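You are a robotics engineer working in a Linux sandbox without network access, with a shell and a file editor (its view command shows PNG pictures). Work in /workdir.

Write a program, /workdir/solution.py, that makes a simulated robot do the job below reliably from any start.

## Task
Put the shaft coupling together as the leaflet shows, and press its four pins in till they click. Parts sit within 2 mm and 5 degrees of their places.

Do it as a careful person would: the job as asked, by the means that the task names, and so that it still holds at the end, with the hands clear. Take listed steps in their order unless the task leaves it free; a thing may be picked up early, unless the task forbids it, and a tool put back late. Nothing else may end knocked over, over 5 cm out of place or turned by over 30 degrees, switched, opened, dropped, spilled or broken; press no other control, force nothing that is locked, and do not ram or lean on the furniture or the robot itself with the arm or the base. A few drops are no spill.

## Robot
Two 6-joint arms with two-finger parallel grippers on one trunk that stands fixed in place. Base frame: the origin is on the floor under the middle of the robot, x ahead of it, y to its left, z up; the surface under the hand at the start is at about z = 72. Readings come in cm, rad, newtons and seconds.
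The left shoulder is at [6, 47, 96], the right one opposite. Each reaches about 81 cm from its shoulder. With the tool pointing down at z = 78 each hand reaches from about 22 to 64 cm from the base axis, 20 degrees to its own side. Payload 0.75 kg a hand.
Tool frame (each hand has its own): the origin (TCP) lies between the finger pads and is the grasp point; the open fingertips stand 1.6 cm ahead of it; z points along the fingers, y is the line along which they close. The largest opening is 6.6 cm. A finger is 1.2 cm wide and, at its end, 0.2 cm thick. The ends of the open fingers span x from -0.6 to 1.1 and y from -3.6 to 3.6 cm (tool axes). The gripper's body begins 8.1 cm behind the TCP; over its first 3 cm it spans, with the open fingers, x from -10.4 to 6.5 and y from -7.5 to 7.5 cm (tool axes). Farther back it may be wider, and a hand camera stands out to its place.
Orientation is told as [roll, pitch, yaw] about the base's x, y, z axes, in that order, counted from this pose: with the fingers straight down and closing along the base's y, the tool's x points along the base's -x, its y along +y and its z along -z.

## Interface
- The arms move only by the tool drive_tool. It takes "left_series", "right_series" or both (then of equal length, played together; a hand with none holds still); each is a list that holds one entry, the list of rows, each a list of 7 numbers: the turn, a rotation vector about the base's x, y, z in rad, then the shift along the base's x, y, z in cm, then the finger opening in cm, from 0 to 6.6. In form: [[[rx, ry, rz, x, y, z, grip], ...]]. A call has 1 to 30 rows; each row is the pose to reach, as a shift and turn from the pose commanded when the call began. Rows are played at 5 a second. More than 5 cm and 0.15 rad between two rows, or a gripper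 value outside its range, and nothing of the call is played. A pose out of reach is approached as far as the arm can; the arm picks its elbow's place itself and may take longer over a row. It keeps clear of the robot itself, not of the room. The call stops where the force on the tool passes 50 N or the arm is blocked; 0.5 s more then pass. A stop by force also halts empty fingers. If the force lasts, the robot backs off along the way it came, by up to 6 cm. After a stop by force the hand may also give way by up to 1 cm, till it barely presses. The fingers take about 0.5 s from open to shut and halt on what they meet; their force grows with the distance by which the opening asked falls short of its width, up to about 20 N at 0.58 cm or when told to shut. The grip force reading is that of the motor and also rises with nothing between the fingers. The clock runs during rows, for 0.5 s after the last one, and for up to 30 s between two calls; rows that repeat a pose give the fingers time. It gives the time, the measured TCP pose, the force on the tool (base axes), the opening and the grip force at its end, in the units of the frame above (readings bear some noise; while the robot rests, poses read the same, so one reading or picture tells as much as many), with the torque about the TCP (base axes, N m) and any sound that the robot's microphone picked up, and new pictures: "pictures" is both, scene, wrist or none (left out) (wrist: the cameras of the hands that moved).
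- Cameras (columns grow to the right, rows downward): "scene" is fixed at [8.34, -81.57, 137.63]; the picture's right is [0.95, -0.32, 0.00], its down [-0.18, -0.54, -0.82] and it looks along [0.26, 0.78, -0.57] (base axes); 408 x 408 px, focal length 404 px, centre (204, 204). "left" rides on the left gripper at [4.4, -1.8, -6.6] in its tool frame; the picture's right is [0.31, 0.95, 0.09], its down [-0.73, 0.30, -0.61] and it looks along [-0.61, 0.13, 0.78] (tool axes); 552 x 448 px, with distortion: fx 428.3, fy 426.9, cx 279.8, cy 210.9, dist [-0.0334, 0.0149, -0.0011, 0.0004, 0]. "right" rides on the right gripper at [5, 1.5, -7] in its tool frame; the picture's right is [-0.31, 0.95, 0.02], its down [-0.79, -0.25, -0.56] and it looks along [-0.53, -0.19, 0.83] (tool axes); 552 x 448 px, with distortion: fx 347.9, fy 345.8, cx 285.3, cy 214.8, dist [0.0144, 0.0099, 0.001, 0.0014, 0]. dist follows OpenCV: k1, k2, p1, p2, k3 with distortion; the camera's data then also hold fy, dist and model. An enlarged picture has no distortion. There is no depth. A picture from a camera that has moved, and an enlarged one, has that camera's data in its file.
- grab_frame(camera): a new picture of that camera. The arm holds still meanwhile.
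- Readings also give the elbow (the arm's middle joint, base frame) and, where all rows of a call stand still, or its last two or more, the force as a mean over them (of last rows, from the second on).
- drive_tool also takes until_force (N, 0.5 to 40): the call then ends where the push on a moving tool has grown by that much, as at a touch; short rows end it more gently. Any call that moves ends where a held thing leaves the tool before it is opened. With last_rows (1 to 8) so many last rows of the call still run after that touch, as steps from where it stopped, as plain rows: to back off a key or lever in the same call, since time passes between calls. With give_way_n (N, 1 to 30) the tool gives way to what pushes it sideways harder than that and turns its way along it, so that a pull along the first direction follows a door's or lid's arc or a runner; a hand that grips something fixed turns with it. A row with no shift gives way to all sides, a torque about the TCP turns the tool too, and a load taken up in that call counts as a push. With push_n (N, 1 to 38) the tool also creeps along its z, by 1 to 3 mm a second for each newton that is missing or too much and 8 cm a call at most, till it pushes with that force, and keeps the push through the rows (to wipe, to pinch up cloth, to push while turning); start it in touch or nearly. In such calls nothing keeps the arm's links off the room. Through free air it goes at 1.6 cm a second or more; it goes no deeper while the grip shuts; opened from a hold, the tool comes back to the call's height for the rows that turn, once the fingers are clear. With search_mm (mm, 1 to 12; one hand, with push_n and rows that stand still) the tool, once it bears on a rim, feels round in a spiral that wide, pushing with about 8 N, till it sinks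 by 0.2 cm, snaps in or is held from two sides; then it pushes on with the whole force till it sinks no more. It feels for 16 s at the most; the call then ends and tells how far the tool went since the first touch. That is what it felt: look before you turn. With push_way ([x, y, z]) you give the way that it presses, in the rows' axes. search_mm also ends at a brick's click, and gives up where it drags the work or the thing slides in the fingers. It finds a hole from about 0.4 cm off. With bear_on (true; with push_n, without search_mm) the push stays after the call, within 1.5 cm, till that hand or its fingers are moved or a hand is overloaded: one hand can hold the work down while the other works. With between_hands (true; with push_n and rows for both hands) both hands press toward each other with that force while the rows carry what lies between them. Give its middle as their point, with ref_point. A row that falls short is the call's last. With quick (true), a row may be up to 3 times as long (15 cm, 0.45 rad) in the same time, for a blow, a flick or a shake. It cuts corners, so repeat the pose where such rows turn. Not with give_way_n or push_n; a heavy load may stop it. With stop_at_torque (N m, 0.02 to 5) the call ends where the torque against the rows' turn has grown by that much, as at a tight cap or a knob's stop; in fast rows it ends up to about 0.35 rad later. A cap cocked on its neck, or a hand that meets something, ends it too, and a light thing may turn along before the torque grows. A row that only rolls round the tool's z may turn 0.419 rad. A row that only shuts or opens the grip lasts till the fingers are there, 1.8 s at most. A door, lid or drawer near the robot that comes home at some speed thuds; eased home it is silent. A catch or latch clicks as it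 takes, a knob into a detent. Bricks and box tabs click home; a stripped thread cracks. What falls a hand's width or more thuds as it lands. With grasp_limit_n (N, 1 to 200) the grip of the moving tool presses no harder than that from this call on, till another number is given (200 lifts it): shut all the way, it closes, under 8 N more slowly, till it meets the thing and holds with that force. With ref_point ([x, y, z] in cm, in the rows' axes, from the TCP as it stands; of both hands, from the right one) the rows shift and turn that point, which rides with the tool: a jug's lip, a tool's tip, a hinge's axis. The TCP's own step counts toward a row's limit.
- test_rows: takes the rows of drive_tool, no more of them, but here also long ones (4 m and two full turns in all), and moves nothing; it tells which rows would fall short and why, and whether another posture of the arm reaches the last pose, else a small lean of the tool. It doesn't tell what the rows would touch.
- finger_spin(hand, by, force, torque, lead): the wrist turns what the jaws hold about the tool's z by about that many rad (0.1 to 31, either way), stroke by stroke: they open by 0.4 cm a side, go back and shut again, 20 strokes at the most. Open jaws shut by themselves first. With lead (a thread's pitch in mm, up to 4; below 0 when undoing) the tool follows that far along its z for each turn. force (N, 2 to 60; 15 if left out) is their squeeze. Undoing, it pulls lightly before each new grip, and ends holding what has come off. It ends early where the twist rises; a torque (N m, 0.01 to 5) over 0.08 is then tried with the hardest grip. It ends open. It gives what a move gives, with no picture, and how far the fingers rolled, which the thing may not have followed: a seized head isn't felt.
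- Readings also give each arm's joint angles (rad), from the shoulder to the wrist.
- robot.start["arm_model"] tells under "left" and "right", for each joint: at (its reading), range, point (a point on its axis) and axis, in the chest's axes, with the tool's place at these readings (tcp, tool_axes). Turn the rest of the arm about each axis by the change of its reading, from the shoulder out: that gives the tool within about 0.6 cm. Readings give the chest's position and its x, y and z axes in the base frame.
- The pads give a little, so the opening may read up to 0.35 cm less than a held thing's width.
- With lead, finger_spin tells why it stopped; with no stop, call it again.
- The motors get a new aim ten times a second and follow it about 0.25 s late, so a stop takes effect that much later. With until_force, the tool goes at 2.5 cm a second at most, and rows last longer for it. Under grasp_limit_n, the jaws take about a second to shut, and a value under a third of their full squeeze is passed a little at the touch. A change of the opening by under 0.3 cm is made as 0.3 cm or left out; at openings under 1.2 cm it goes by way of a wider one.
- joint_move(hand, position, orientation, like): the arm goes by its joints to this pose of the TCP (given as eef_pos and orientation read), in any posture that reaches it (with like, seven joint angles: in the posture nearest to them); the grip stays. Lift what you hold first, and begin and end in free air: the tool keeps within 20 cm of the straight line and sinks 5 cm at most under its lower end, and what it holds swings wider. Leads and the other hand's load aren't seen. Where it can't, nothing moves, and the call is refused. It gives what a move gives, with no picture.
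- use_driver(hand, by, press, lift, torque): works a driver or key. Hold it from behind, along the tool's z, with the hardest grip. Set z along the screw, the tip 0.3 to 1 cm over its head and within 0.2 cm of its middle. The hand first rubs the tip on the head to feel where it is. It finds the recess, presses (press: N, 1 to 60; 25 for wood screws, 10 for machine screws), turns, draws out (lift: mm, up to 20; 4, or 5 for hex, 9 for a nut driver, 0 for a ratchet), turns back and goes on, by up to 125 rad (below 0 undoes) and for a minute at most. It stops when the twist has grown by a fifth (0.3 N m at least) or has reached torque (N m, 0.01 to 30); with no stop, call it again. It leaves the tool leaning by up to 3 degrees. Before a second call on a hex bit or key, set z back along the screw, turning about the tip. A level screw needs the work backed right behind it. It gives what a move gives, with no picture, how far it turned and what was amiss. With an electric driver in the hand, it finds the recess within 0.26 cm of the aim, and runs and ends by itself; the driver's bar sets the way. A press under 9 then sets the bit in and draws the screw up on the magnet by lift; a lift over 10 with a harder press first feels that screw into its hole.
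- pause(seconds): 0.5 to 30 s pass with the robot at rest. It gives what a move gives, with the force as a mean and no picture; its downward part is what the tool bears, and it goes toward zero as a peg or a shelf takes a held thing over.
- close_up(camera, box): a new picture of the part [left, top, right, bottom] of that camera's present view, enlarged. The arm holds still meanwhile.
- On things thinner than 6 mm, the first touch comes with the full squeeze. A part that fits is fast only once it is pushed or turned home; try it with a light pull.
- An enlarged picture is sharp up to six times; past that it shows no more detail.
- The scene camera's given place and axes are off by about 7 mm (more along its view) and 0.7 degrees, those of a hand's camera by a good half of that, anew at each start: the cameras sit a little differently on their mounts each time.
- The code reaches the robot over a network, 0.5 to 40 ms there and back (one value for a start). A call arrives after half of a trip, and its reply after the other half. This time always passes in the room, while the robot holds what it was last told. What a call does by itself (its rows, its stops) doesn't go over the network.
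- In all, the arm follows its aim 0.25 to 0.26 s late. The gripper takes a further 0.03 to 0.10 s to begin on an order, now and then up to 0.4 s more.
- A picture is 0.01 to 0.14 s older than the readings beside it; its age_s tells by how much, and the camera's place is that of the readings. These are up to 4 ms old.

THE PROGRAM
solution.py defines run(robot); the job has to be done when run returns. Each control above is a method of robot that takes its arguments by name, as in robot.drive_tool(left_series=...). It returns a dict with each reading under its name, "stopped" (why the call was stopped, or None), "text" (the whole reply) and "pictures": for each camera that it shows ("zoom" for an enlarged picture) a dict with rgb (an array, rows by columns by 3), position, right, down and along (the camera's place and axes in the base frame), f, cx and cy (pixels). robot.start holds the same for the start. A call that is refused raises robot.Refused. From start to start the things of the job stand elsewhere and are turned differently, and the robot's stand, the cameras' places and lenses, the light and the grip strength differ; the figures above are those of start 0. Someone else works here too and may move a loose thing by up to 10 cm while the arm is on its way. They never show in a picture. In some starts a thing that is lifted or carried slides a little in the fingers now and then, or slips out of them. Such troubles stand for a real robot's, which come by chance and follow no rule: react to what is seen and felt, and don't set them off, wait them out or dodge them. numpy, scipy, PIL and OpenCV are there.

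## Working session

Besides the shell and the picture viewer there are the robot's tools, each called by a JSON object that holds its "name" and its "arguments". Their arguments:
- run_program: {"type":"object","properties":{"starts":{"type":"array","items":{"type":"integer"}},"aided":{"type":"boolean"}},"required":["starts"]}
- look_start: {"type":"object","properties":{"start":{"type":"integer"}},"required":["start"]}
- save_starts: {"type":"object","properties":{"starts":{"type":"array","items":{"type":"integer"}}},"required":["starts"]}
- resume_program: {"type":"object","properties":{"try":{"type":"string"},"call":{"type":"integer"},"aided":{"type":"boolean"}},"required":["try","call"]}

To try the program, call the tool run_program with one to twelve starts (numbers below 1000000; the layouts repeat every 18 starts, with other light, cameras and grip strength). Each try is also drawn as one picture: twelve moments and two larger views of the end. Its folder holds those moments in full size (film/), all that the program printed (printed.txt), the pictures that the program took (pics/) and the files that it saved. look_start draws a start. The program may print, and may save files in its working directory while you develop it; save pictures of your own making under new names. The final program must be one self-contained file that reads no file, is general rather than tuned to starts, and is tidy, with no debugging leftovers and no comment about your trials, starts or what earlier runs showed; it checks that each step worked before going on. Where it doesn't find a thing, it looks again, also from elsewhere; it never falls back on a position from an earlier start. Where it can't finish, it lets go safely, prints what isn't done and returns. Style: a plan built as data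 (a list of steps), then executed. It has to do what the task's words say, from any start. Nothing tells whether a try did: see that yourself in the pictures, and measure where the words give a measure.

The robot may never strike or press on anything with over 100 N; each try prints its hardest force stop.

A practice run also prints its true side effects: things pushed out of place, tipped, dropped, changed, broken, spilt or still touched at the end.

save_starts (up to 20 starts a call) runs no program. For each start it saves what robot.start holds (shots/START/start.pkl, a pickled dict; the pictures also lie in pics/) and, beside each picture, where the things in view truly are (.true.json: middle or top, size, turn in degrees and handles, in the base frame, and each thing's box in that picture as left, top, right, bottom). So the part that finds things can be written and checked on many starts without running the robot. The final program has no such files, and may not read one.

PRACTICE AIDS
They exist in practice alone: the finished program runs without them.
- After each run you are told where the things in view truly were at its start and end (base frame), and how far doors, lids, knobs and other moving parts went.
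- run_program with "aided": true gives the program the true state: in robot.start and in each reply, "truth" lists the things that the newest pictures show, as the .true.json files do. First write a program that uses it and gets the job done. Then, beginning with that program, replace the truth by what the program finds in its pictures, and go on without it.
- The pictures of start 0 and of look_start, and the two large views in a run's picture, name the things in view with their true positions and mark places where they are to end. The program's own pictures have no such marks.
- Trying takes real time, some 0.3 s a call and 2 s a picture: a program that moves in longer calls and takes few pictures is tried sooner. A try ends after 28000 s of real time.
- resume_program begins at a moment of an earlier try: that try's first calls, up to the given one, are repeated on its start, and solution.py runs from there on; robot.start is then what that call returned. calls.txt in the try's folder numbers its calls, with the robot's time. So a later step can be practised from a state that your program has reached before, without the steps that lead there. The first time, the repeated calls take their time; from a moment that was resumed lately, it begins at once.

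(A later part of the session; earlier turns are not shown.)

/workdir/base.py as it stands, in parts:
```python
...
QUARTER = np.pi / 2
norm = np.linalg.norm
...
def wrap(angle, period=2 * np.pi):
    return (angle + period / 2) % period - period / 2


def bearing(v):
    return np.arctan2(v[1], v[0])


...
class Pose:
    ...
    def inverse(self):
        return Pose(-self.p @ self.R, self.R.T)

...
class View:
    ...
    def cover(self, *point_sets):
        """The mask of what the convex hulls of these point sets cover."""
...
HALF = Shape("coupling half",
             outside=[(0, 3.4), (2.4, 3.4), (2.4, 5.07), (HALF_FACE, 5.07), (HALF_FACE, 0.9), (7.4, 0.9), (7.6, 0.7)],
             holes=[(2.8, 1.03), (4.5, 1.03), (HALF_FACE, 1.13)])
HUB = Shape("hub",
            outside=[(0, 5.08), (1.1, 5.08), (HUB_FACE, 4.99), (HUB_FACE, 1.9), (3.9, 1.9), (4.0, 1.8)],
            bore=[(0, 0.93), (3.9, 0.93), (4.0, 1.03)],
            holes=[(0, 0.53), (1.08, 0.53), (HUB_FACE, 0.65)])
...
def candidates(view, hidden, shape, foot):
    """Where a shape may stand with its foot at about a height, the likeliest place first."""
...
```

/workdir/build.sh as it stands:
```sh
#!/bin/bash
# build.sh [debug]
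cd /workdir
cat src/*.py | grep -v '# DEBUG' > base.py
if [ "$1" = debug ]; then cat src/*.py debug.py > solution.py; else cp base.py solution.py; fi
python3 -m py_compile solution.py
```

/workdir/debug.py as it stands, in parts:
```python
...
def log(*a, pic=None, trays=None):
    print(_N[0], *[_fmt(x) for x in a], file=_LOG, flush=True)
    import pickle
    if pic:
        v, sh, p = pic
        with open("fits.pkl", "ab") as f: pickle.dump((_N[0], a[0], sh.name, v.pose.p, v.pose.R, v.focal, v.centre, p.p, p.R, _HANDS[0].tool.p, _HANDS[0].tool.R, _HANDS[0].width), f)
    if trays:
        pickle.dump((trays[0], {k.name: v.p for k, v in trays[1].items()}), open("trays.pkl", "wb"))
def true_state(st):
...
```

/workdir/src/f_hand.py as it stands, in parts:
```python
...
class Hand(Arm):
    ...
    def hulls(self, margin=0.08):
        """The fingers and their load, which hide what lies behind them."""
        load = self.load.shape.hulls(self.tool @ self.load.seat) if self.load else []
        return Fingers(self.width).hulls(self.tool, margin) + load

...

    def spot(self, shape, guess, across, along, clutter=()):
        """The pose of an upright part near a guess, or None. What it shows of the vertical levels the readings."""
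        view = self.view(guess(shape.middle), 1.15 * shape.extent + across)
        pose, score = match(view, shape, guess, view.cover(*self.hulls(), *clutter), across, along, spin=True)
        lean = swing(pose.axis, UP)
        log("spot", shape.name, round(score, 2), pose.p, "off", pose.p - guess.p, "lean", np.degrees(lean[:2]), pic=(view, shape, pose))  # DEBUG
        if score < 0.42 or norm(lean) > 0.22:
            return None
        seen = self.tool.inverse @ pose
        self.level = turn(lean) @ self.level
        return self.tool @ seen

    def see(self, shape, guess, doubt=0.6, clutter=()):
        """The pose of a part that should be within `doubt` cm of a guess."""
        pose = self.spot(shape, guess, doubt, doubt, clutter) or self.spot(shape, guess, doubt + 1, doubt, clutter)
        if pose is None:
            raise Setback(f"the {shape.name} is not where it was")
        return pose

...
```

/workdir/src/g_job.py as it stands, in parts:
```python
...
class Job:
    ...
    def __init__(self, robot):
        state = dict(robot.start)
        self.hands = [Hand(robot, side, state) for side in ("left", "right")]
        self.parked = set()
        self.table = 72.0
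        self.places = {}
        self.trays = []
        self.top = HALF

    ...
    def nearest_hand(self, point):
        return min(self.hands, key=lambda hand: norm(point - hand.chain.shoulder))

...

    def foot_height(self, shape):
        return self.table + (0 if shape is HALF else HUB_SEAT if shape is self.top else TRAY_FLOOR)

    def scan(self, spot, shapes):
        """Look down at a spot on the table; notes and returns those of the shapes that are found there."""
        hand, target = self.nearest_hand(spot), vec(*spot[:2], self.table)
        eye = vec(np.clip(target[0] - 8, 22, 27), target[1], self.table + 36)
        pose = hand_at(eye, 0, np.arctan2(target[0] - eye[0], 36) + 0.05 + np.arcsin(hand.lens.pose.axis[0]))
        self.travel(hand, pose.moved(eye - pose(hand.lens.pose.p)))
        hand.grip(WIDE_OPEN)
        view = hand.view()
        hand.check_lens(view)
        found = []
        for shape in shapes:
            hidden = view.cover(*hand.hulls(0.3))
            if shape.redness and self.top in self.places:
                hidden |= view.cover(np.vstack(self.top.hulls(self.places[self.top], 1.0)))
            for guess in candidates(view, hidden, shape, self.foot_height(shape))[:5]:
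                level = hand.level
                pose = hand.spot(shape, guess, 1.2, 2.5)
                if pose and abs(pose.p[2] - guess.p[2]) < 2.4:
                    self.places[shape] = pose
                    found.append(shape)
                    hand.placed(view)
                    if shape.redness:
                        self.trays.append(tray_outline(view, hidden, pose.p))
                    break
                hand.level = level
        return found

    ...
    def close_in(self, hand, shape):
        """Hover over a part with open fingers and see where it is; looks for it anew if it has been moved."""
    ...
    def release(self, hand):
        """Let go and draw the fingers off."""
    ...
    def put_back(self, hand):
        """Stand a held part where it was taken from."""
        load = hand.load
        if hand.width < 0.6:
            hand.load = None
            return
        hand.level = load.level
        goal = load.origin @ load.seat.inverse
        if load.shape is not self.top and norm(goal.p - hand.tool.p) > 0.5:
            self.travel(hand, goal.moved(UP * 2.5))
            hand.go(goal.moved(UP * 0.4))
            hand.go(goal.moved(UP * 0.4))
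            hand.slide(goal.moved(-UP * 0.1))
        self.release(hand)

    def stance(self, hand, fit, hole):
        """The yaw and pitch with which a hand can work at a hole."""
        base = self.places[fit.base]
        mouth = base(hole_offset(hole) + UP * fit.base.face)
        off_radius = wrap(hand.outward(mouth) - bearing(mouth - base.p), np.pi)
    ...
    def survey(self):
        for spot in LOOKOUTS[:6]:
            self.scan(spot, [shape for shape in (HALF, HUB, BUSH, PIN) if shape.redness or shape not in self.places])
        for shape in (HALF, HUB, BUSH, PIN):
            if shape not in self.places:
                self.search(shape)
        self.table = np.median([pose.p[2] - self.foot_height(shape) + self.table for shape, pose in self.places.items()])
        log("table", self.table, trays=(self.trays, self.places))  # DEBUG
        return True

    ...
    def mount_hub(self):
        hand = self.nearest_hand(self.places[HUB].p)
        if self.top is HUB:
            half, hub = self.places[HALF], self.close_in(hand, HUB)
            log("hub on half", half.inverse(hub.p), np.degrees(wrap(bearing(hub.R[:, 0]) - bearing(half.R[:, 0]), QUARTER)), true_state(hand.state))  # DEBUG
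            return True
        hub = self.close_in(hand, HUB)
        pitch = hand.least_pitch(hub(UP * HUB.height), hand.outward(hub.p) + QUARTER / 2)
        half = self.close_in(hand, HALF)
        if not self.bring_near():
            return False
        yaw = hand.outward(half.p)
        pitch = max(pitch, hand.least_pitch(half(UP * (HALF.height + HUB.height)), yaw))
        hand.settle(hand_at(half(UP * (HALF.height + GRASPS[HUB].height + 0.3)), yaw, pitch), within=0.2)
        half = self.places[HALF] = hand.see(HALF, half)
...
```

```bash
cd /workdir; cut -c1-200 runs/018_start1/log.txt | head -120
```

```text
2 ===== find the parts
8 lens left 0.97 [-0.18 -0.36  0.24]
9 spot coupling half 0.75 [45.5   3.91 72.9 ] off [-0.54  0.1   0.9 ] lean [-0.36  0.05]
10 spot bush 0.13 [73.1  33.06 70.15] off [ 1.82  2.45 -2.25] lean [-8.03  2.3 ]
11 spot bush 0.81 [ 33.26 -12.31  73.28] off [-0.12  0.3   0.88] lean [0.06 0.07]
12 spot pin 0.35 [ 70.08 -11.87  69.98] off [ 2.43 -0.92 -2.42] lean [ 1.99 -8.14]
16 spot pin 0.82 [36.51 28.83 73.22] off [-0.51 -0.5   0.82] lean [-0.12  0.13]
20 spot bush 0.18 [69.84 92.37 71.29] off [-0.33  1.55 -1.11] lean [-10.44  -3.82]
21 spot pin 0.79 [42.55 34.04 73.26] off [-0.88  0.11  0.86] lean [0.33 0.04]
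27 lens right 0.96 [-0.03  0.13  0.42]
28 spot hub 0.75 [ 44.57 -20.12  73.35] off [-0.52  0.27  0.95] lean [ 0.85 -1.17]
29 spot bush 0.83 [ 32.58 -12.36  73.47] off [-0.16  0.18  1.07] lean [-0.05 -0.01]
30 spot pin 0.47 [68.23 -9.91 69.27] off [ 4.42 -0.7  -3.13] lean [ 3.24 -1.62]
34 spot bush 0.83 [ 35.79 -24.51  73.47] off [-0.2   0.14  1.07] lean [-3.23  2.17]
35 spot pin 0.30 [ 58.57 -35.11  72.07] off [-1.15  1.08 -0.33] lean [-7.14 -2.84]
36 spot pin 0.30 [ 59.61 -41.23  70.87] off [-0.13  0.25 -1.53] lean [-4.26 -1.11]
37 spot pin 0.43 [ 61.23 -25.77  75.62] off [-4.36  0.28  3.22] lean [ 5.89 -0.73]
38 spot pin 0.36 [ 70.73 -39.83  70.08] off [ 2.68 -0.96 -2.32] lean [-0.47  9.6 ]
39 spot pin 0.26 [ 68.53 -29.76  71.3 ] off [-0.18  0.62 -1.1 ] lean [-5.41 -4.5 ]
43 spot pin 0.36 [ 57.78 -40.24  75.06] off [-3.86  0.3   2.66] lean [2.58 0.97]
44 spot pin 0.35 [ 58.02 -35.18  74.76] off [-3.65  0.03  2.36] lean [-2.01 -1.37]
45 spot pin 0.38 [ 72.27 -41.16  70.42] off [ 2.    0.17 -1.98] lean [-6.43  3.37]
46 spot pin 0.34 [ 71.88 -35.1   71.01] off [ 1.46  0.05 -1.39] lean [-0.65  7.86]
47 spot pin 0.21 [ 71.61 -25.56  71.16] off [ 0.1   0.73 -1.24] lean [-2.78 -1.19]
47 table 72.97
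47 ===== press bush 1 into the coupling half
50 spot coupling half 0.76 [45.48  4.05 73.04] off [0.01 0.31 0.15] lean [-2.13 -1.02]
51 spot coupling half 0.76 [45.73  3.61 73.05] off [0.01 0.05 0.07] lean [-0.07  0.04]
52 inspect [None None None None] T half[45.5, 3.8, 76.8]/149/0
57 spot coupling half 0.68 [45.42  3.66 72.87] off [-0.29  0.07 -0.18] lean [-0.19 -0.1 ]
57 work spot [45.45  3.62 72.87] [35.45  0.62 72.87]
60 spot coupling half 0.74 [45.46  3.59 72.86] off [ 0.01 -0.02 -0.01] lean [0.19 0.06]
63 spot coupling half 0.74 [45.49  3.65 72.88] off [0.04 0.02 0.02] lean [-0.07  0.07]
64 settle 0 [-0.02 -0.03  0.08] spare 2.40
66 drag 2.00 0.41 [-2.04 -0.47 -0.04 -0.01  0.01  0.02] T half[43.5, 3.3, 76.8]/149/0
67 drag 2.25 0.09 [-4.33 -1.21 -0.14 -0.01  0.02  0.02] T half[41.2, 2.5, 76.8]/147/0
68 drag 2.30 0.07 [-6.7  -1.76 -0.23 -0.01  0.02  0.02] T half[38.8, 2.0, 76.8]/145/0
69 drag 2.35 -0.35 [-9.42 -2.62 -0.32 -0.01  0.02  0.01] T half[36.1, 1.1, 76.8]/144/0
77 spot coupling half 0.68 [35.77  0.83 72.9 ] off [-0.17 -0.14  0.55] lean [ 0.05 -0.  ]
77 ===== press bush 1 into the coupling half
82 spot coupling half 0.74 [36.05  0.81 72.97] off [ 0.28 -0.03  0.07] lean [0.57 0.42]
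83 spot coupling half 0.78 [35.92  0.94 72.95] off [-0.04 -0.01 -0.02] lean [ 0.1  -0.07]
84 inspect [None None None None] T half[35.8, 1.0, 76.8]/144/0
88 spot bush 0.81 [ 35.64 -26.76  73.51] off [ 0.03 -0.05  0.14] lean [1.5  0.56]
91 spot bush 0.81 [ 35.53 -25.4   73.46] off [ 0.14  0.65 -0.02] lean [-1.55  0.35]
91 stance 1 [59.98  4.58]
94 spot bush 0.81 [ 35.37 -25.62  73.38] off [-0.08  0.14 -0.01] lean [-0.1  -0.24]
97 spot bush 0.77 [ 35.35 -25.65  73.36] off [-0.05 -0.02 -0.01] lean [-0.02  0.02]
100 settle 2 [-0.02 -0.01 -0.03] spare 25.80
105 load bush 0.49 [0.26 0.   2.86] [-0.07 -0.02 -1.  ] 1.82
106 spot coupling half 0.78 [35.46  1.12 73.08] off [-0.48  0.15  0.12] lean [-0.14 -0.17]
107 settle 0 [-0.15  0.06  0.07] spare 2.50
108 load bush 0.50 [ 0.22 -0.01  2.91] [-0.06 -0.01 -1.  ] 1.82
109 spot coupling half 0.77 [35.47  1.   73.02] off [-0.02 -0.09 -0.06] lean [-0.13 -0.02]
110 settle 0 [ 0.02 -0.01  0.01] spare 2.50
111 inserted short -0.16 T half[35.8, 1.0, 76.8]/144/0; bush r3.5 z+1.3 t2
116 spot coupling half 0.69 [35.42  1.01 73.01] off [-0.05  0.03 -0.02] lean [ 0.12 -0.06]
119 settle 1 [0.04 0.06 0.1 ] spare 2.10
121 press 3.00 [0.01 0.16 1.44] [3.40 6.50 1.50] T half[35.8, 1.0, 76.8]/144/0; bush r3.5 z+1.1 t14
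122 press 6.00 [-0.    0.12  1.33] [2.40 6.90 11.50] T half[35.8, 1.0, 76.8]/144/0; bush r3.5 z+1.1 t13
123 press 6.00 [-0.03  0.08  1.34] [-3.10 -3.00 9.00] T half[35.8, 1.0, 76.8]/144/0; bush r3.5 z+1.0 t12
124 press 9.00 [-0.    0.12  1.31] [3.50 8.10 11.50] T half[35.8, 1.0, 76.8]/144/0; bush r3.5 z+1.0 t13
125 press 12.00 [-0.    0.11  1.34] [-1.70 -4.00 8.60] T half[35.8, 1.0, 76.8]/144/0; bush r3.5 z+1.0 t12
126 press 14.00 [0.01 0.11 1.33] [0.80 2.70 9.90] T half[35.8, 1.0, 76.8]/144/0; bush r3.5 z+1.0 t12
127 press 16.00 [-0.08 -0.08  1.18] [-0.50 1.50 17.00] T half[35.8, 1.0, 76.8]/144/0; bush r3.4 z+0.9 t3
128 press 16.00 [-0.11 -0.14  1.12] [-3.90 -4.70 15.60] T half[35.8, 1.0, 76.8]/144/0; bush r3.4 z+0.8 t0
129 press 18.00 [-0.08 -0.1   1.02] [-4.60 -4.90 18.90] T half[35.8, 1.0, 76.8]/144/0; bush r3.4 z+0.7 t0
130 press 18.00 [-0.09 -0.12  0.99] [-2.10 -1.50 20.00] T half[35.8, 1.0, 76.8]/144/0; bush r3.4 z+0.7 t1
131 press 20.00 [-0.09 -0.12  0.84] [-3.20 -3.50 19.00] T half[35.8, 1.0, 76.8]/144/0; bush r3.4 z+0.5 t0
132 press 20.00 [-0.1  -0.13  0.84] [3.60 7.00 15.30] T half[35.8, 1.0, 76.8]/144/0; bush r3.4 z+0.5 t0
133 press 22.00 [-0.1  -0.12  0.35] [2.30 6.80 20.20] T half[35.8, 1.0, 76.8]/144/0; bush r3.4 z+0.1 t1
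134 press 22.00 [-0.06 -0.15 -0.07] [-3.30 -4.70 21.00] T half[35.8, 1.0, 76.8]/144/0; bush r3.4 z-0.2 t0
136 ===== press bush 1 into the coupling half
141 spot coupling half 0.74 [36.02  0.92 72.95] off [ 0.59 -0.11 -0.05] lean [0.05 0.37]
142 spot coupling half 0.75 [35.93  0.93 72.95] off [-0.   -0.01  0.  ] lean [ 0.09 -0.02]
143 inspect [None 0.30 None None] T half[35.8, 1.0, 76.8]/144/0; bush r3.4 z-0.1 t0
143 ===== press bush 2 into the coupling half
145 spot coupling half 0.74 [35.92  0.97 72.97] off [-0.01  0.03  0.02] lean [-0.05 -0.09]
146 spot coupling half 0.75 [35.92  0.98 72.96] off [-0.01  0.02 -0.01] lean [0.03 0.07]
147 inspect [None 0.30 None None] T half[35.8, 1.0, 76.8]/144/0; bush r3.4 z-0.1 t0
151 spot bush 0.80 [ 36.19 -22.98  73.38] off [ 0.03 -0.06  0.  ] lean [1.47 0.46]
154 spot bush 0.82 [ 35.88 -21.58  73.44] off [-0.09  0.71  0.  ] lean [-1.56  0.28]
154 stance 0 [55.27  2.29]
157 spot bush 0.80 [ 35.63 -21.77  73.38] off [-0.18  0.17  0.01] lean [ 0.09 -0.22]
160 spot bush 0.77 [ 35.68 -21.8   73.36] off [ 0.02 -0.04 -0.02] lean [0.05 0.21]
161 settle 0 [ 0.06 -0.02  0.03] spare 22.30
166 load bush 0.57 [ 0.34 -0.    2.8 ] [-0.03 -0.01 -1.  ] 1.90
167 spot coupling half 0.73 [35.8   1.48 73.04] off [-0.11  0.49  0.08] lean [-0.24 -0.02]
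168 settle 0 [-0.03 -0.05 -0.04] spare 1.80
169 load bush 0.60 [ 0.33 -0.    2.81] [-0.03 -0.01 -1.  ] 1.90
170 spot coupling half 0.70 [35.72  1.28 72.99] off [-0.07 -0.15 -0.05] lean [ 0.31 -0.03]
174 settle 3 [ 0.01 -0.01  0.11] spare 1.80
175 inserted short 0.03 T half[35.8, 1.0, 76.8]/144/0; bush r3.4 z+1.3 t4; bush r3.4 z-0.1 t0
180 spot coupling half 0.64 [35.77  1.41 72.95] off [ 0.04  0.09 -0.03] lean [-0.07  0.19]
182 settle 0 [-0.01 -0.01  0.03] spare 2.10
184 press 3.00 [ 0.04 -0.02  1.48] [-2.20 -5.10 5.30] T half[35.8, 1.0, 76.8]/144/0; bush r3.6 z+1.1 t3; bush r3.4 z-0.1 t0
185 press 3.00 [-0.01 -0.11  1.28] [2.60 2.30 9.40] T half[35.8, 1.0, 76.8]/144/0; bush r3.6 z+0.9 t1; bush r3.4 z-0.1 t0
186 press 3.00 [-0.02 -0.11  1.21] [2.40 3.60 9.90] T half[35.8, 1.0, 76.8]/144/0; bush r3.6 z+0.9 t1; bush r3.4 z-0.1 t0
187 press 6.00 [-0.02 -0.11  1.21] [-5.10 -8.70 7.20] T half[35.8, 1.0, 76.8]/144/0; bush r3.6 z+0.9 t1; bush r3.4 z-0.1 t0
188 press 9.00 [-0.02 -0.12  1.03] [2.50 4.00 12.20] T half[35.8, 1.0, 76.7]/144/0; bush r3.6 z+0.8 t2; bush r3.4 z+0.0 t0
189 press 9.00 [-0.02 -0.13  1.03] [-4.50 -6.20 8.90] T half[35.8, 1.0, 76.7]/144/0; bush r3.6 z+0.8 t2; bush r3.4 z+0.0 t0
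190 press 12.00 [-0.05 -0.16  0.47] [4.30 6.00 10.60] T half[35.8, 1.0, 76.7]/144/0; bush r3.5 z+0.2 t2; bush r3.4 z+0.0 t0
191 press 12.00 [-0.05 -0.15  0.46] [-0.40 -0.60 10.40] T half[35.8, 1.0, 76.7]/144/0; bush r3.5 z+0.2 t2; bush r3.4 z+0.0 t0
192 press 14.00 [-0.03 -0.18  0.1 ] [-3.70 -5.00 11.70] T half[35.8, 1.0, 76.7]/144/0; bush r3.6 z-0.1 t2; bush r3.4 z+0.0 t0
193 press 14.00 [-0.01 -0.16  0.09] [-4.70 -6.30 14.60] T half[35.8, 1.0, 76.7]/144/0; bush r3.6 z-0.1 t1; bush r3.4 z+0.0 t0
194 press 16.00 [-0.01 -0.15  0.02] [-4.40 -6.90 18.20] T half[35.8, 1.0, 76.7]/144/0; bush r3.6 z-0.1 t1; bush r3.4 z+0.0 t0
196 ===== press bush 2 into the coupling half
201 spot coupling half 0.74 [35.87  0.97 72.98] off [ 0.12 -0.42  0.02] lean [-0.12 -0.09]
202 spot coupling half 0.73 [35.88  0.94 72.97] off [-0.01 -0.01 -0.01] lean [ 0.07 -0.05]
203 inspect [0.33 0.33 None None] T half[35.8, 1.0, 76.8]/144/0; bush r3.6 z-0.1 t0; bush r3.4 z-0.1 t0
203 ===== press bush 3 into the coupling half
205 spot coupling half 0.73 [35.96  0.99 72.96] off [ 0.07  0.04 -0.01] lean [-0. -0.]
206 spot coupling half 0.73 [35.98  1.   72.98] off [0.01 0.01 0.01] lean [0.04 0.04]
207 inspect [0.38 0.35 None None] T half[35.8, 1.0, 76.8]/144/0; bush r3.6 z-0.1 t0; bush r3.4 z-0.1 t0
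211 spot bush 0.81 [ 35.96 -17.82  73.36] off [ 0.03 -0.06 -0.01] lean [1.37 0.21]
214 spot bush 0.83 [ 35.62 -16.45  73.42] off [-0.25  0.73 -0.06] lean [-1.33  0.38]
214 stance 2 [55.4  0. ]
217 spot bush 0.80 [ 35.36 -16.59  73.39] off [-0.18  0.16  0.04] lean [-0.02 -0.  ]
220 spot bush 0.77 [ 35.36 -16.64  73.35] off [ 0.01 -0.04 -0.04] lean [ 0.13 -0.01]
222 settle 1 [ 0.    0.01 -0.02] spare 18.10
```

```bash
cd /workdir && grep -n "=====" runs/018_start1/log.txt | head -40; sed -n '/put the hub/,$p' runs/018_start1/log.txt | cut -c1-200 | head -60
```

```text
1:2 ===== find the parts
26:47 ===== press bush 1 into the coupling half
40:77 ===== press bush 1 into the coupling half
73:136 ===== press bush 1 into the coupling half
77:143 ===== press bush 2 into the coupling half
107:196 ===== press bush 2 into the coupling half
111:203 ===== press bush 3 into the coupling half
141:256 ===== press bush 3 into the coupling half
145:263 ===== press bush 4 into the coupling half
175:318 ===== press bush 4 into the coupling half
179:325 ===== put the hub on the shaft, its holes over the bushes
192:357 ===== put the hub on the shaft, its holes over the bushes
195:362 ===== press pin 1 in till it clicks
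235:435 ===== press pin 1 in till it clicks
265:489 ===== press pin 1 in till it clicks
319:579 ===== press pin 1 in till it clicks
327:610 ===== press pin 1 in till it clicks
335:643 ===== press pin 1 in till it clicks
343:676 ===== press pin 1 in till it clicks
325 ===== put the hub on the shaft, its holes over the bushes
328 spot hub 0.63 [ 46.71 -18.78  73.47] off [1.6  0.95 0.02] lean [-0.3   0.53]
331 spot coupling half 0.74 [35.76  0.96 72.97] off [-0.17 -0.05 -0.01] lean [ 0.11 -0.68]
332 settle 0 [ 0.   -0.1  -0.08] spare 3.10
333 spot coupling half 0.69 [35.8   1.05 72.97] off [-0.13  0.07 -0.02] lean [0.16 0.06]
336 spot hub 0.64 [ 46.6  -18.59  73.46] off [0.01 0.26 0.04] lean [-0.41  0.52]
339 spot hub 0.64 [ 46.31 -18.41  73.41] off [-0.16  0.27 -0.02] lean [-0.05 -0.04]
341 spot hub 0.66 [ 46.33 -18.44  73.38] off [ 0.01 -0.02 -0.03] lean [0.13 0.15]
342 settle 0 [-0.03  0.03  0.02] spare 11.00
344 load hub 0.66 [ 0.29 -0.01  3.87] [-0.  0. -1.] 3.72
350 load hub 0.71 [ 0.28 -0.01  3.84] [ 0.01  0.01 -1.  ] 3.72
353 settle 2 [ 0.   -0.06 -0.07] spare 2.90
354 hub short -0.00 T half[35.8, 1.0, 76.8]/144/0; hub r0.0 z-0.1 t0 y1; bush r3.6 z-0.1 t0; bush r3.5 z-0.1 t0; bush r3.6 z-0.1 t0; bush r3.4 z-0.1 t0
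357 ===== put the hub on the shaft, its holes over the bushes
362 spot hub 0.74 [35.77  0.87 77.77] off [ 0.02 -0.19 -0.09] lean [0.22 0.01]
362 hub on half [-0.02 -0.18  4.81] 6.14 T half[35.8, 1.0, 76.8]/144/0; hub r0.0 z-0.1 t0 y1; bush r3.6 z-0.1 t0; bush r3.5 z-0.1 t0; bush r3.6 z-0.1 t0; bush r3.4 z-0.1 t0
362 ===== press pin 1 in till it clicks
368 spot hub 0.71 [35.9   1.06 77.87] off [0.13 0.15 0.1 ] lean [-0.15  0.12]
369 spot hub 0.72 [35.89  1.04 77.85] off [ 0.    0.   -0.01] lean [0.03 0.02]
370 inspect [None None None None] T half[35.8, 1.0, 76.8]/144/0; hub r0.0 z-0.1 t0 y1; bush r3.6 z-0.1 t0; bush r3.5 z-0.1 t0; bush r3.6 z-0.1 t0; bush r3.4 z-0.1 t0
374 spot pin 0.53 [ 76.33 -19.43  70.96] off [ 3.9  -1.03 -2.41] lean [6.2  3.81]
375 spot pin 0.43 [ 67.57 -14.4   70.25] off [ 4.55 -0.76 -3.13] lean [ 3.17 -0.17]
376 spot pin 0.45 [ 62.54 -21.55  75.38] off [-2.79  0.8   2.01] lean [4.37 1.03]
379 spot pin 0.27 [ 63.46 -16.65  73.44] off [ 1.43  2.74 -0.61] lean [ 4.77 -9.4 ]
383 spot pin 0.40 [ 62.16 -27.13  76.65] off [-4.45  0.64  3.28] lean [4.83 1.58]
384 spot pin 0.62 [ 57.48 -22.85  77.46] off [-5.39  0.68  4.09] lean [-1.07 -5.2 ]
385 spot pin 0.46 [ 67.42 -36.62  70.26] off [ 3.54 -1.58 -3.11] lean [4.77 9.66]
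386 spot pin 0.38 [ 55.12 -32.47  73.99] off [-1.57  0.2   0.62] lean [ 6.01 -0.45]
387 spot pin 0.47 [ 61.68 -18.73  76.74] off [-4.59 -0.11  3.37] lean [-1.06  0.6 ]
391 spot pin 0.37 [ 55.07 -32.84  74.32] off [-1.93  0.47  0.95] lean [ 4.32 -0.64]
392 spot pin 0.60 [ 57.69 -23.37  77.4 ] off [-5.41  0.64  4.03] lean [-0.85 -5.28]
393 spot pin 0.31 [ 54.68 -36.94  74.46] off [-1.97  1.08  1.08] lean [ 2.54 -1.54]
394 spot pin 0.39 [ 62.61 -27.66  76.53] off [-4.29  0.55  3.16] lean [5.   2.05]
395 spot pin 0.40 [ 66.96 -36.79  70.36] off [ 2.61 -1.14 -3.01] lean [-1.09 -2.78]
399 spot pin 0.36 [ 65.22 -13.65  70.79] off [ 3.62 -0.94 -2.58] lean [ 4.74 -0.3 ]
400 spot pin 0.39 [61.43 -7.63 71.75] off [ 0.26 -0.28 -1.62] lean [0.09 1.08]
401 spot pin 0.54 [ 69.16 -10.67  68.7 ] off [ 4.76 -0.69 -4.67] lean [ 0.54 -8.66]
404 spot pin 0.17 [ 75.31 -12.33  75.52] off [ 1.66 -1.94  0.81] lean [-4.09  5.16]
408 spot pin 0.36 [ 80.44 -20.79  75.05] off [-3.77  1.34  1.68] lean [-3.72  3.81]
409 spot pin 0.36 [ 75.09 -25.05  74.92] off [-3.67  1.72  1.55] lean [-6.03 -1.79]
410 spot pin 0.81 [ 85.87 -12.03  72.  ] off [ 3.53  0.03 -1.37] lean [-4.4   1.51]
411 spot pin 0.36 [ 82.24 -31.52  74.63] off [-1.77  1.2   1.26] lean [ 2.62 16.32]
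412 spot pin 0.82 [ 97.39 -17.78  73.16] off [ 0.54 -0.   -0.21] lean [-2.44  5.4 ]
416 spot pin 0.81 [ 85.23 -16.02  71.68] off [ 3.38 -0.65 -1.69] lean [0.16 0.84]
417 spot pin 0.81 [84.84 -8.92 71.79] off [ 4.   -0.22 -1.59] lean [-2.25  0.95]
420 spot pin 0.19 [ 86.91 -10.7   71.82] off [ 2.56 -0.61  0.76] lean [-5.25  0.08]
424 spot pin 0.40 [ 90.79 -23.35  73.23] off [-0.46  0.79 -0.15] lean [-3.3   6.15]
425 spot pin 0.38 [ 82.04 -27.19  74.92] off [-4.2   1.71  1.55] lean [-2.72 -1.28]
426 spot pin 0.82 [105.66 -19.88  72.91] off [ 0.5  -0.13 -0.46] lean [1.83 6.32]
427 spot pin 0.83 [ 91.87 -14.3   71.87] off [ 4.2  -0.25 -1.51] lean [0.09 3.42]
428 spot pin 0.33 [ 95.81 -36.01  72.31] off [ 2.84 -0.98 -1.07] lean [ 4.76 -7.51]
432 spot pin 0.81 [ 89.82 -15.53  70.2 ] off [ 5.76 -1.39 -3.17] lean [3.81 1.48]
433 spot pin 0.81 [ 90.34 -11.45  71.57] off [ 3.9  -0.55 -1.8 ] lean [2.66 2.28]
434 spot pin 0.81 [ 91.59 -18.55  71.72] off [ 3.55 -1.   -1.65] lean [5.04 1.93]
435 spot pin 0.65 [ 90.92 -14.29  73.61] off [-0.9  -0.07  0.24] lean [4.43 0.44]
435 SETBACK the pin cannot be made out from close by T half[35.8, 1.0, 76.8]/144/0; hub r0.0 z-0.1 t0 y1; bush r3.6 z-0.1 t0; bush r3.5 z-0.1 t0; bush r3.6 z-0.1 t0; bush r3.4 z-0.1 t0
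435 ===== press pin 1 in till it clicks
438 spot hub 0.71 [36.85  2.   78.13] off [0.96 0.95 0.28] lean [-6.63  6.72]
439 spot hub 0.72 [35.89  0.99 77.82] off [ 0.03 -0.04 -0.05] lean [ 0.07 -0.05]
440 inspect [None None None None] T half[35.8, 1.0, 76.8]/144/0; hub r0.0 z-0.1 t0 y1; bush r3.6 z-0.1 t0; bush r3.5 z-0.1 t0; bush r3.6 z-0.1 t0; bush r3.4 z-0.1 t0
```

```bash
cd /workdir && python3 - <<'E'
s=open('src/g_job.py').read()
s=s.replace('''            for guess in candidates(view, hidden, shape, self.foot_height(shape))[:5]:
                level = hand.level
                pose = hand.spot(shape, guess, 1.2, 2.5)
                if pose and abs(pose.p[2] - guess.p[2]) < 2.4:''','''            for guess in list(filter(self.in_reach, candidates(view, hidden, shape, self.foot_height(shape))))[:4]:
                level = hand.level
                pose = hand.spot(shape, guess, 1.2, 2.5, least=0.68 if shape.redness else 0.5)
                if pose and self.in_reach(pose) and abs(pose.p[2] - guess.p[2]) < self.table_doubt:''')
s=s.replace('''    def foot_height(self''','''    def in_reach(self, pose):
        return norm((pose.p - self.nearest_hand(pose.p).chain.shoulder)[:2]) < 72 and pose.p[0] < 64

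    def foot_height(self''')
s=s.replace("        self.table = 72.0\n","        self.table, self.table_doubt = 72.0, 2.4\n")
s=s.replace('''        log("table"''','''        self.table_doubt = 1.3
        log("table"''')
s=s.replace('''        if self.top is HUB:
            half, hub = self.places[HALF], self.close_in(hand, HUB)
            log("hub on half", half.inverse(hub.p), np.degrees(wrap(bearing(hub.R[:, 0]) - bearing(half.R[:, 0]), QUARTER)), true_state(hand.state))  # DEBUG
            return True
''','')
s=s.replace('''        self.release(hand)
        return False

    def clear_hands''','''        self.release(hand)
        hub = self.places[HUB] = hand.see(HUB, self.places[HUB])
        log("hub on half", half.inverse(hub.p), np.degrees(wrap(bearing(hub.R[:, 0]) - bearing(half.R[:, 0]), QUARTER)), true_state(hand.state))  # DEBUG
        return True

    def clear_hands''')
open('src/g_job.py','w').write(s)
s=open('src/f_hand.py').read()
s=s.replace("def spot(self, shape, guess, across, along, clutter=()):","def spot(self, shape, guess, across, along, least=0.42):").replace("view.cover(*self.hulls(), *clutter)","view.cover(*self.hulls())").replace("score < 0.42","score < least")
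s=s.replace("doubt=0.6, clutter=()","doubt=0.6").replace(", clutter)",")")
open('src/f_hand.py','w').write(s)
E
./build.sh debug
```

```text
(no output)
```

{"name": "run_program", "arguments": {"starts": [2,5,6,13], "aided": true}}

```text
start 2: the program ran to its end; ended at 733 s after 729 calls; force stops 0; side effects: none; picture: runs/019_start2/film.png
truly, at the start (base frame, cm): coupling half middle [35.0, -6.2, 75.0], turned -180.0 degrees; coupling hub middle [27.4, -25.7, 73.6], turned -25.0 degrees; rubber bush middle [35.8, -37.0, 72.5], turned 136.0 degrees; rubber bush middle [37.9, -29.4, 72.5], turned -169.0 degrees; rubber bush middle [36.3, -23.4, 72.5], turned 100.0 degrees; rubber bush middle [35.5, -19.2, 72.5], turned 178.0 degrees; coupling pin middle [34.3, 18.9, 73.6], turned 48.0 degrees; coupling pin middle [36.0, 25.7, 73.6], turned 147.0 degrees; coupling pin middle [27.6, 17.1, 73.6], turned 62.0 degrees; coupling pin middle [31.8, 27.1, 73.6], turned -143.0 degrees; flapped carton near flap middle [59.5, 1.3, 82.9], turned to 166.7 degrees (shut 0.0, open 186.0); coupling pin tray middle [33.2, 22.8, 72.2], turned 78.0 degrees; coupling bush tray middle [31.3, -28.3, 71.9], turned 89.0 degrees; shaft coupling leaflet middle [62.1, -31.5, 84.5], turned -89.0 degrees; steel sleeve middle [65.6, 27.8, 77.8], turned 87.0 degrees; flapped carton left flap middle [75.1, 9.6, 84.3], turned to 121.5 degrees (shut 0.0, open 130.0)
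truly, at the end (base frame, cm): coupling half middle [33.0, -1.9, 75.0], turned 176.0 degrees; coupling hub middle [33.0, -1.9, 78.1], turned -4.0 degrees; rubber bush middle [30.4, -4.2, 75.2], turned -169.0 degrees; coupling pin middle [35.7, 0.4, 76.5], turned 79.0 degrees; coupling pin middle [30.7, 0.7, 76.5], turned 54.0 degrees; coupling pin middle [35.3, -4.5, 76.5], turned -164.0 degrees; coupling pin tray middle [33.2, 22.8, 72.2], turned 78.0 degrees; flapped carton near flap middle [59.5, 1.3, 82.9], turned to 166.7 degrees (shut 0.0, open 186.0); coupling bush tray middle [31.3, -28.3, 71.9], turned 89.0 degrees; shaft coupling leaflet middle [62.1, -31.5, 84.5], turned -89.0 degrees; crumpled plastic bag middle [74.7, -1.4, 83.4]; flapped carton middle [74.3, 0.0, 76.2], turned -95.0 degrees
truly, parts that move: flapped carton near flap turns from 0 (shut) to 186 (open) degrees: 166.7 at the start, 166.7 to 166.7 on the way, 166.7 at the end; flapped carton left flap turns from 0 (shut) to 130 (open) degrees: 121.5 at the start, 121.5 to 121.5 on the way, 121.5 at the end
Not done: press pin 3 in till it clicks; press pin 4 in till it clicks; take the hands away
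calls 729 real 1430 cpu 31

start 5: the program ran to its end; ended at 192 s after 137 calls; force stops 0; side effects: none; picture: runs/019_start5/film.png
truly, at the start (base frame, cm): coupling half middle [54.7, -7.8, 75.7], turned 102.0 degrees; coupling hub middle [50.8, 14.1, 74.3], turned 50.0 degrees; rubber bush middle [43.3, 21.6, 73.2], turned -156.0 degrees; rubber bush middle [39.0, 17.0, 73.2], turned -159.0 degrees; rubber bush middle [39.8, 9.9, 73.2], turned 106.0 degrees; rubber bush middle [37.7, 7.0, 73.2], turned -106.0 degrees; coupling pin middle [39.3, -23.3, 74.3], turned 81.0 degrees; coupling pin middle [43.0, -31.1, 74.3], turned 59.0 degrees; coupling pin middle [50.2, -25.5, 74.3], turned 162.0 degrees; coupling pin middle [52.8, -30.2, 74.3], turned 108.0 degrees; coupling pin tray middle [46.1, -28.0, 72.9], turned -84.0 degrees; coupling bush tray middle [47.1, 14.4, 72.6], turned -98.0 degrees
truly, at the end (base frame, cm): coupling half middle [37.6, -4.3, 75.7], turned 98.0 degrees; coupling hub middle [50.8, 14.1, 74.3], turned 50.0 degrees; rubber bush middle [43.3, 21.6, 73.2], turned -156.0 degrees; rubber bush middle [39.8, 9.9, 73.2], turned 106.0 degrees; rubber bush middle [37.7, 7.0, 73.2], turned -106.0 degrees; coupling pin middle [39.3, -23.3, 74.3], turned 81.0 degrees; coupling pin middle [43.0, -31.1, 74.3], turned 59.0 degrees; coupling pin middle [50.2, -25.5, 74.3], turned 162.0 degrees; coupling pin middle [52.8, -30.2, 74.3], turned 108.0 degrees; coupling pin tray middle [46.1, -28.0, 72.9], turned -84.0 degrees; coupling bush tray middle [47.1, 14.4, 72.6], turned -98.0 degrees; flapped carton near flap middle [71.8, 0.9, 82.8], turned to 173.5 degrees (shut 0.0, open 186.0); shaft coupling leaflet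 middle [73.3, -33.2, 85.2], turned -90.0 degrees
truly, parts that move: flapped carton near flap turns from 0 (shut) to 186 (open) degrees: 173.5 at the start, 173.5 to 173.5 on the way, 173.5 at the end; flapped carton right flap turns from 0 (shut) to 178 (open) degrees: 171.7 at the start, 171.7 to 171.7 on the way, 171.7 at the end
Not done: press bush 1 into the coupling half; press bush 2 into the coupling half; press bush 3 into the coupling half; press bush 4 into the coupling half; put the hub on the shaft, its holes over the bushes; press pin 1 in till it clicks; press pin 2 in till it clicks; press pin 3 in till it clicks; press pin 4 in till it clicks; take the hands away
calls 137 real 173 cpu 7

start 6: the program ran to its end; ended at 611 s after 604 calls; force stops 0; side effects: coupling pin0 is still touched; picture: runs/019_start6/film.png
truly, at the start (base frame, cm): coupling half middle [49.9, -8.1, 76.2], turned -56.0 degrees; coupling hub middle [55.5, -36.9, 74.8], turned 38.0 degrees; rubber bush middle [43.0, -27.3, 73.7], turned 67.0 degrees; rubber bush middle [45.6, -34.0, 73.7], turned -48.0 degrees; rubber bush middle [43.8, -38.9, 73.7], turned -147.0 degrees; rubber bush middle [43.5, -44.1, 73.7], turned 38.0 degrees; coupling pin middle [45.1, 21.5, 74.8], turned -160.0 degrees; coupling pin middle [45.3, 11.9, 74.8], turned -138.0 degrees; coupling pin middle [54.8, 23.6, 74.8], turned 85.0 degrees; coupling pin middle [55.1, 13.9, 74.8], turned -144.0 degrees; coupling bush tray middle [50.9, -35.7, 73.1], turned -90.0 degrees; coupling pin tray middle [51.6, 17.0, 73.4], turned -81.0 degrees; flapped carton near flap middle [73.1, 1.1, 83.7], turned to 170.2 degrees (shut 0.0, open 186.0); shaft coupling leaflet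 middle [77.9, -32.6, 85.6], turned -84.0 degrees
truly, at the end (base frame, cm): coupling half middle [42.7, -2.9, 76.2], turned -57.0 degrees; coupling hub middle [42.7, -3.0, 79.2], turned 32.0 degrees; coupling pin middle [46.0, -3.9, 85.1], turned -171.0 degrees; coupling pin middle [54.8, 23.6, 74.8], turned 85.0 degrees; coupling pin middle [55.1, 13.9, 74.8], turned -144.0 degrees; coupling pin tray middle [51.6, 16.9, 73.4], turned -81.0 degrees; flapped carton near flap middle [73.1, 1.1, 83.7], turned to 170.2 degrees (shut 0.0, open 186.0); coupling bush tray middle [50.9, -35.7, 73.1], turned -90.0 degrees; shaft coupling leaflet middle [77.9, -32.6, 85.6], turned -84.0 degrees; flapped carton right flap middle [88.4, -9.9, 83.4], turned to 171.8 degrees (shut 0.0, open 178.0); crumpled plastic bag middle [88.6, 0.3, 84.6]; flapped carton middle [88.0, 1.6, 77.4], turned -88.0 degrees; flapped carton left flap middle [87.7, 11.4, 85.4], turned to 125.7 degrees (shut 0.0, open 130.0)
truly, parts that move: flapped carton near flap turns from 0 (shut) to 186 (open) degrees: 170.2 at the start, 170.2 to 170.2 on the way, 170.2 at the end; flapped carton left flap turns from 0 (shut) to 130 (open) degrees: 125.7 at the start, 125.7 to 125.7 on the way, 125.7 at the end; flapped carton right flap turns from 0 (shut) to 178 (open) degrees: 171.8 at the start, 171.8 to 171.8 on the way, 171.8 at the end
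press pin 1 in till it clicks: the hub is not where it was
press pin 1 in till it clicks: the hub is not where it was
press pin 1 in till it clicks: the hub is not where it was
press pin 1 in till it clicks: the hub is not where it was
press pin 1 in till it clicks: the hub is not where it was
press pin 1 in till it clicks: the hub is not where it was
press pin 1 in till it clicks: the hub is not where it was
Not done: press pin 1 in till it clicks; press pin 2 in till it clicks; press pin 3 in till it clicks; press pin 4 in till it clicks; take the hands away
calls 604 real 731 cpu 28

start 13: the program ran to its end; ended at 1008 s after 949 calls; force stops 0; side effects: none; picture: runs/019_start13/film.png
truly, at the start (base frame, cm): coupling half middle [47.1, -15.3, 75.9], turned -12.0 degrees; coupling hub middle [43.6, 8.0, 74.5], turned -30.0 degrees; rubber bush middle [33.5, 18.4, 73.4], turned 39.0 degrees; rubber bush middle [34.5, 10.7, 73.4], turned 116.0 degrees; rubber bush middle [33.0, 6.6, 73.4], turned -31.0 degrees; rubber bush middle [34.2, 3.0, 73.4], turned 105.0 degrees; coupling pin middle [31.9, -37.5, 74.5], turned -77.0 degrees; coupling pin middle [32.9, -45.5, 74.5], turned -148.0 degrees; coupling pin middle [41.2, -36.5, 74.5], turned -72.0 degrees; coupling pin middle [42.5, -46.1, 74.5], turned 150.0 degrees; coupling bush tray middle [40.6, 9.3, 72.8], turned -88.0 degrees; coupling pin tray middle [38.6, -43.0, 73.1], turned -90.0 degrees; flapped carton near flap middle [64.3, -9.2, 81.4], turned to 186.0 degrees (shut 0.0, open 186.0); shaft coupling leaflet middle [65.8, -43.2, 85.3], turned -90.0 degrees; steel sleeve middle [64.2, 17.5, 78.7], turned 46.0 degrees; rusty steel sleeve middle [67.4, 16.6, 81.3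], turned -159.0 degrees
truly, at the end (base frame, cm): coupling half middle [31.5, -10.3, 75.9], turned -31.0 degrees; coupling hub middle [31.5, -10.3, 79.0], turned -31.0 degrees; rubber bush middle [32.3, -13.7, 76.1], turned 90.0 degrees; rubber bush middle [28.1, -11.2, 76.1], turned -90.0 degrees; rubber bush middle [30.6, -6.9, 76.0], turned 94.0 degrees; coupling pin middle [32.3, -13.7, 77.4], turned -25.0 degrees; coupling pin middle [30.6, -6.9, 77.3], turned -75.0 degrees; coupling pin middle [28.1, -11.2, 77.5], turned -43.0 degrees; coupling pin middle [34.8, -9.5, 77.4], turned -165.0 degrees; coupling bush tray middle [40.6, 9.3, 72.8], turned -88.0 degrees; flapped carton near flap middle [64.3, -9.2, 81.4], turned to 186.0 degrees (shut 0.0, open 186.0); coupling pin tray middle [38.6, -43.0, 73.1], turned -90.0 degrees; steel sleeve middle [64.2, 17.5, 78.7], turned 46.0 degrees; rusty steel sleeve middle [67.4, 16.6, 81.3], turned -159.0 degrees
truly, parts that move: flapped carton near flap turns from 0 (shut) to 186 (open) degrees: 186 at the start, 186 to 186 on the way, 186 at the end
press bush 2 into the coupling half: stopped in row 4 (left hand): the held thing left the tool; the commanded pose is now the measured one
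Not done: press pin 4 in till it clicks; take the hands away
calls 949 real 1706 cpu 40
```

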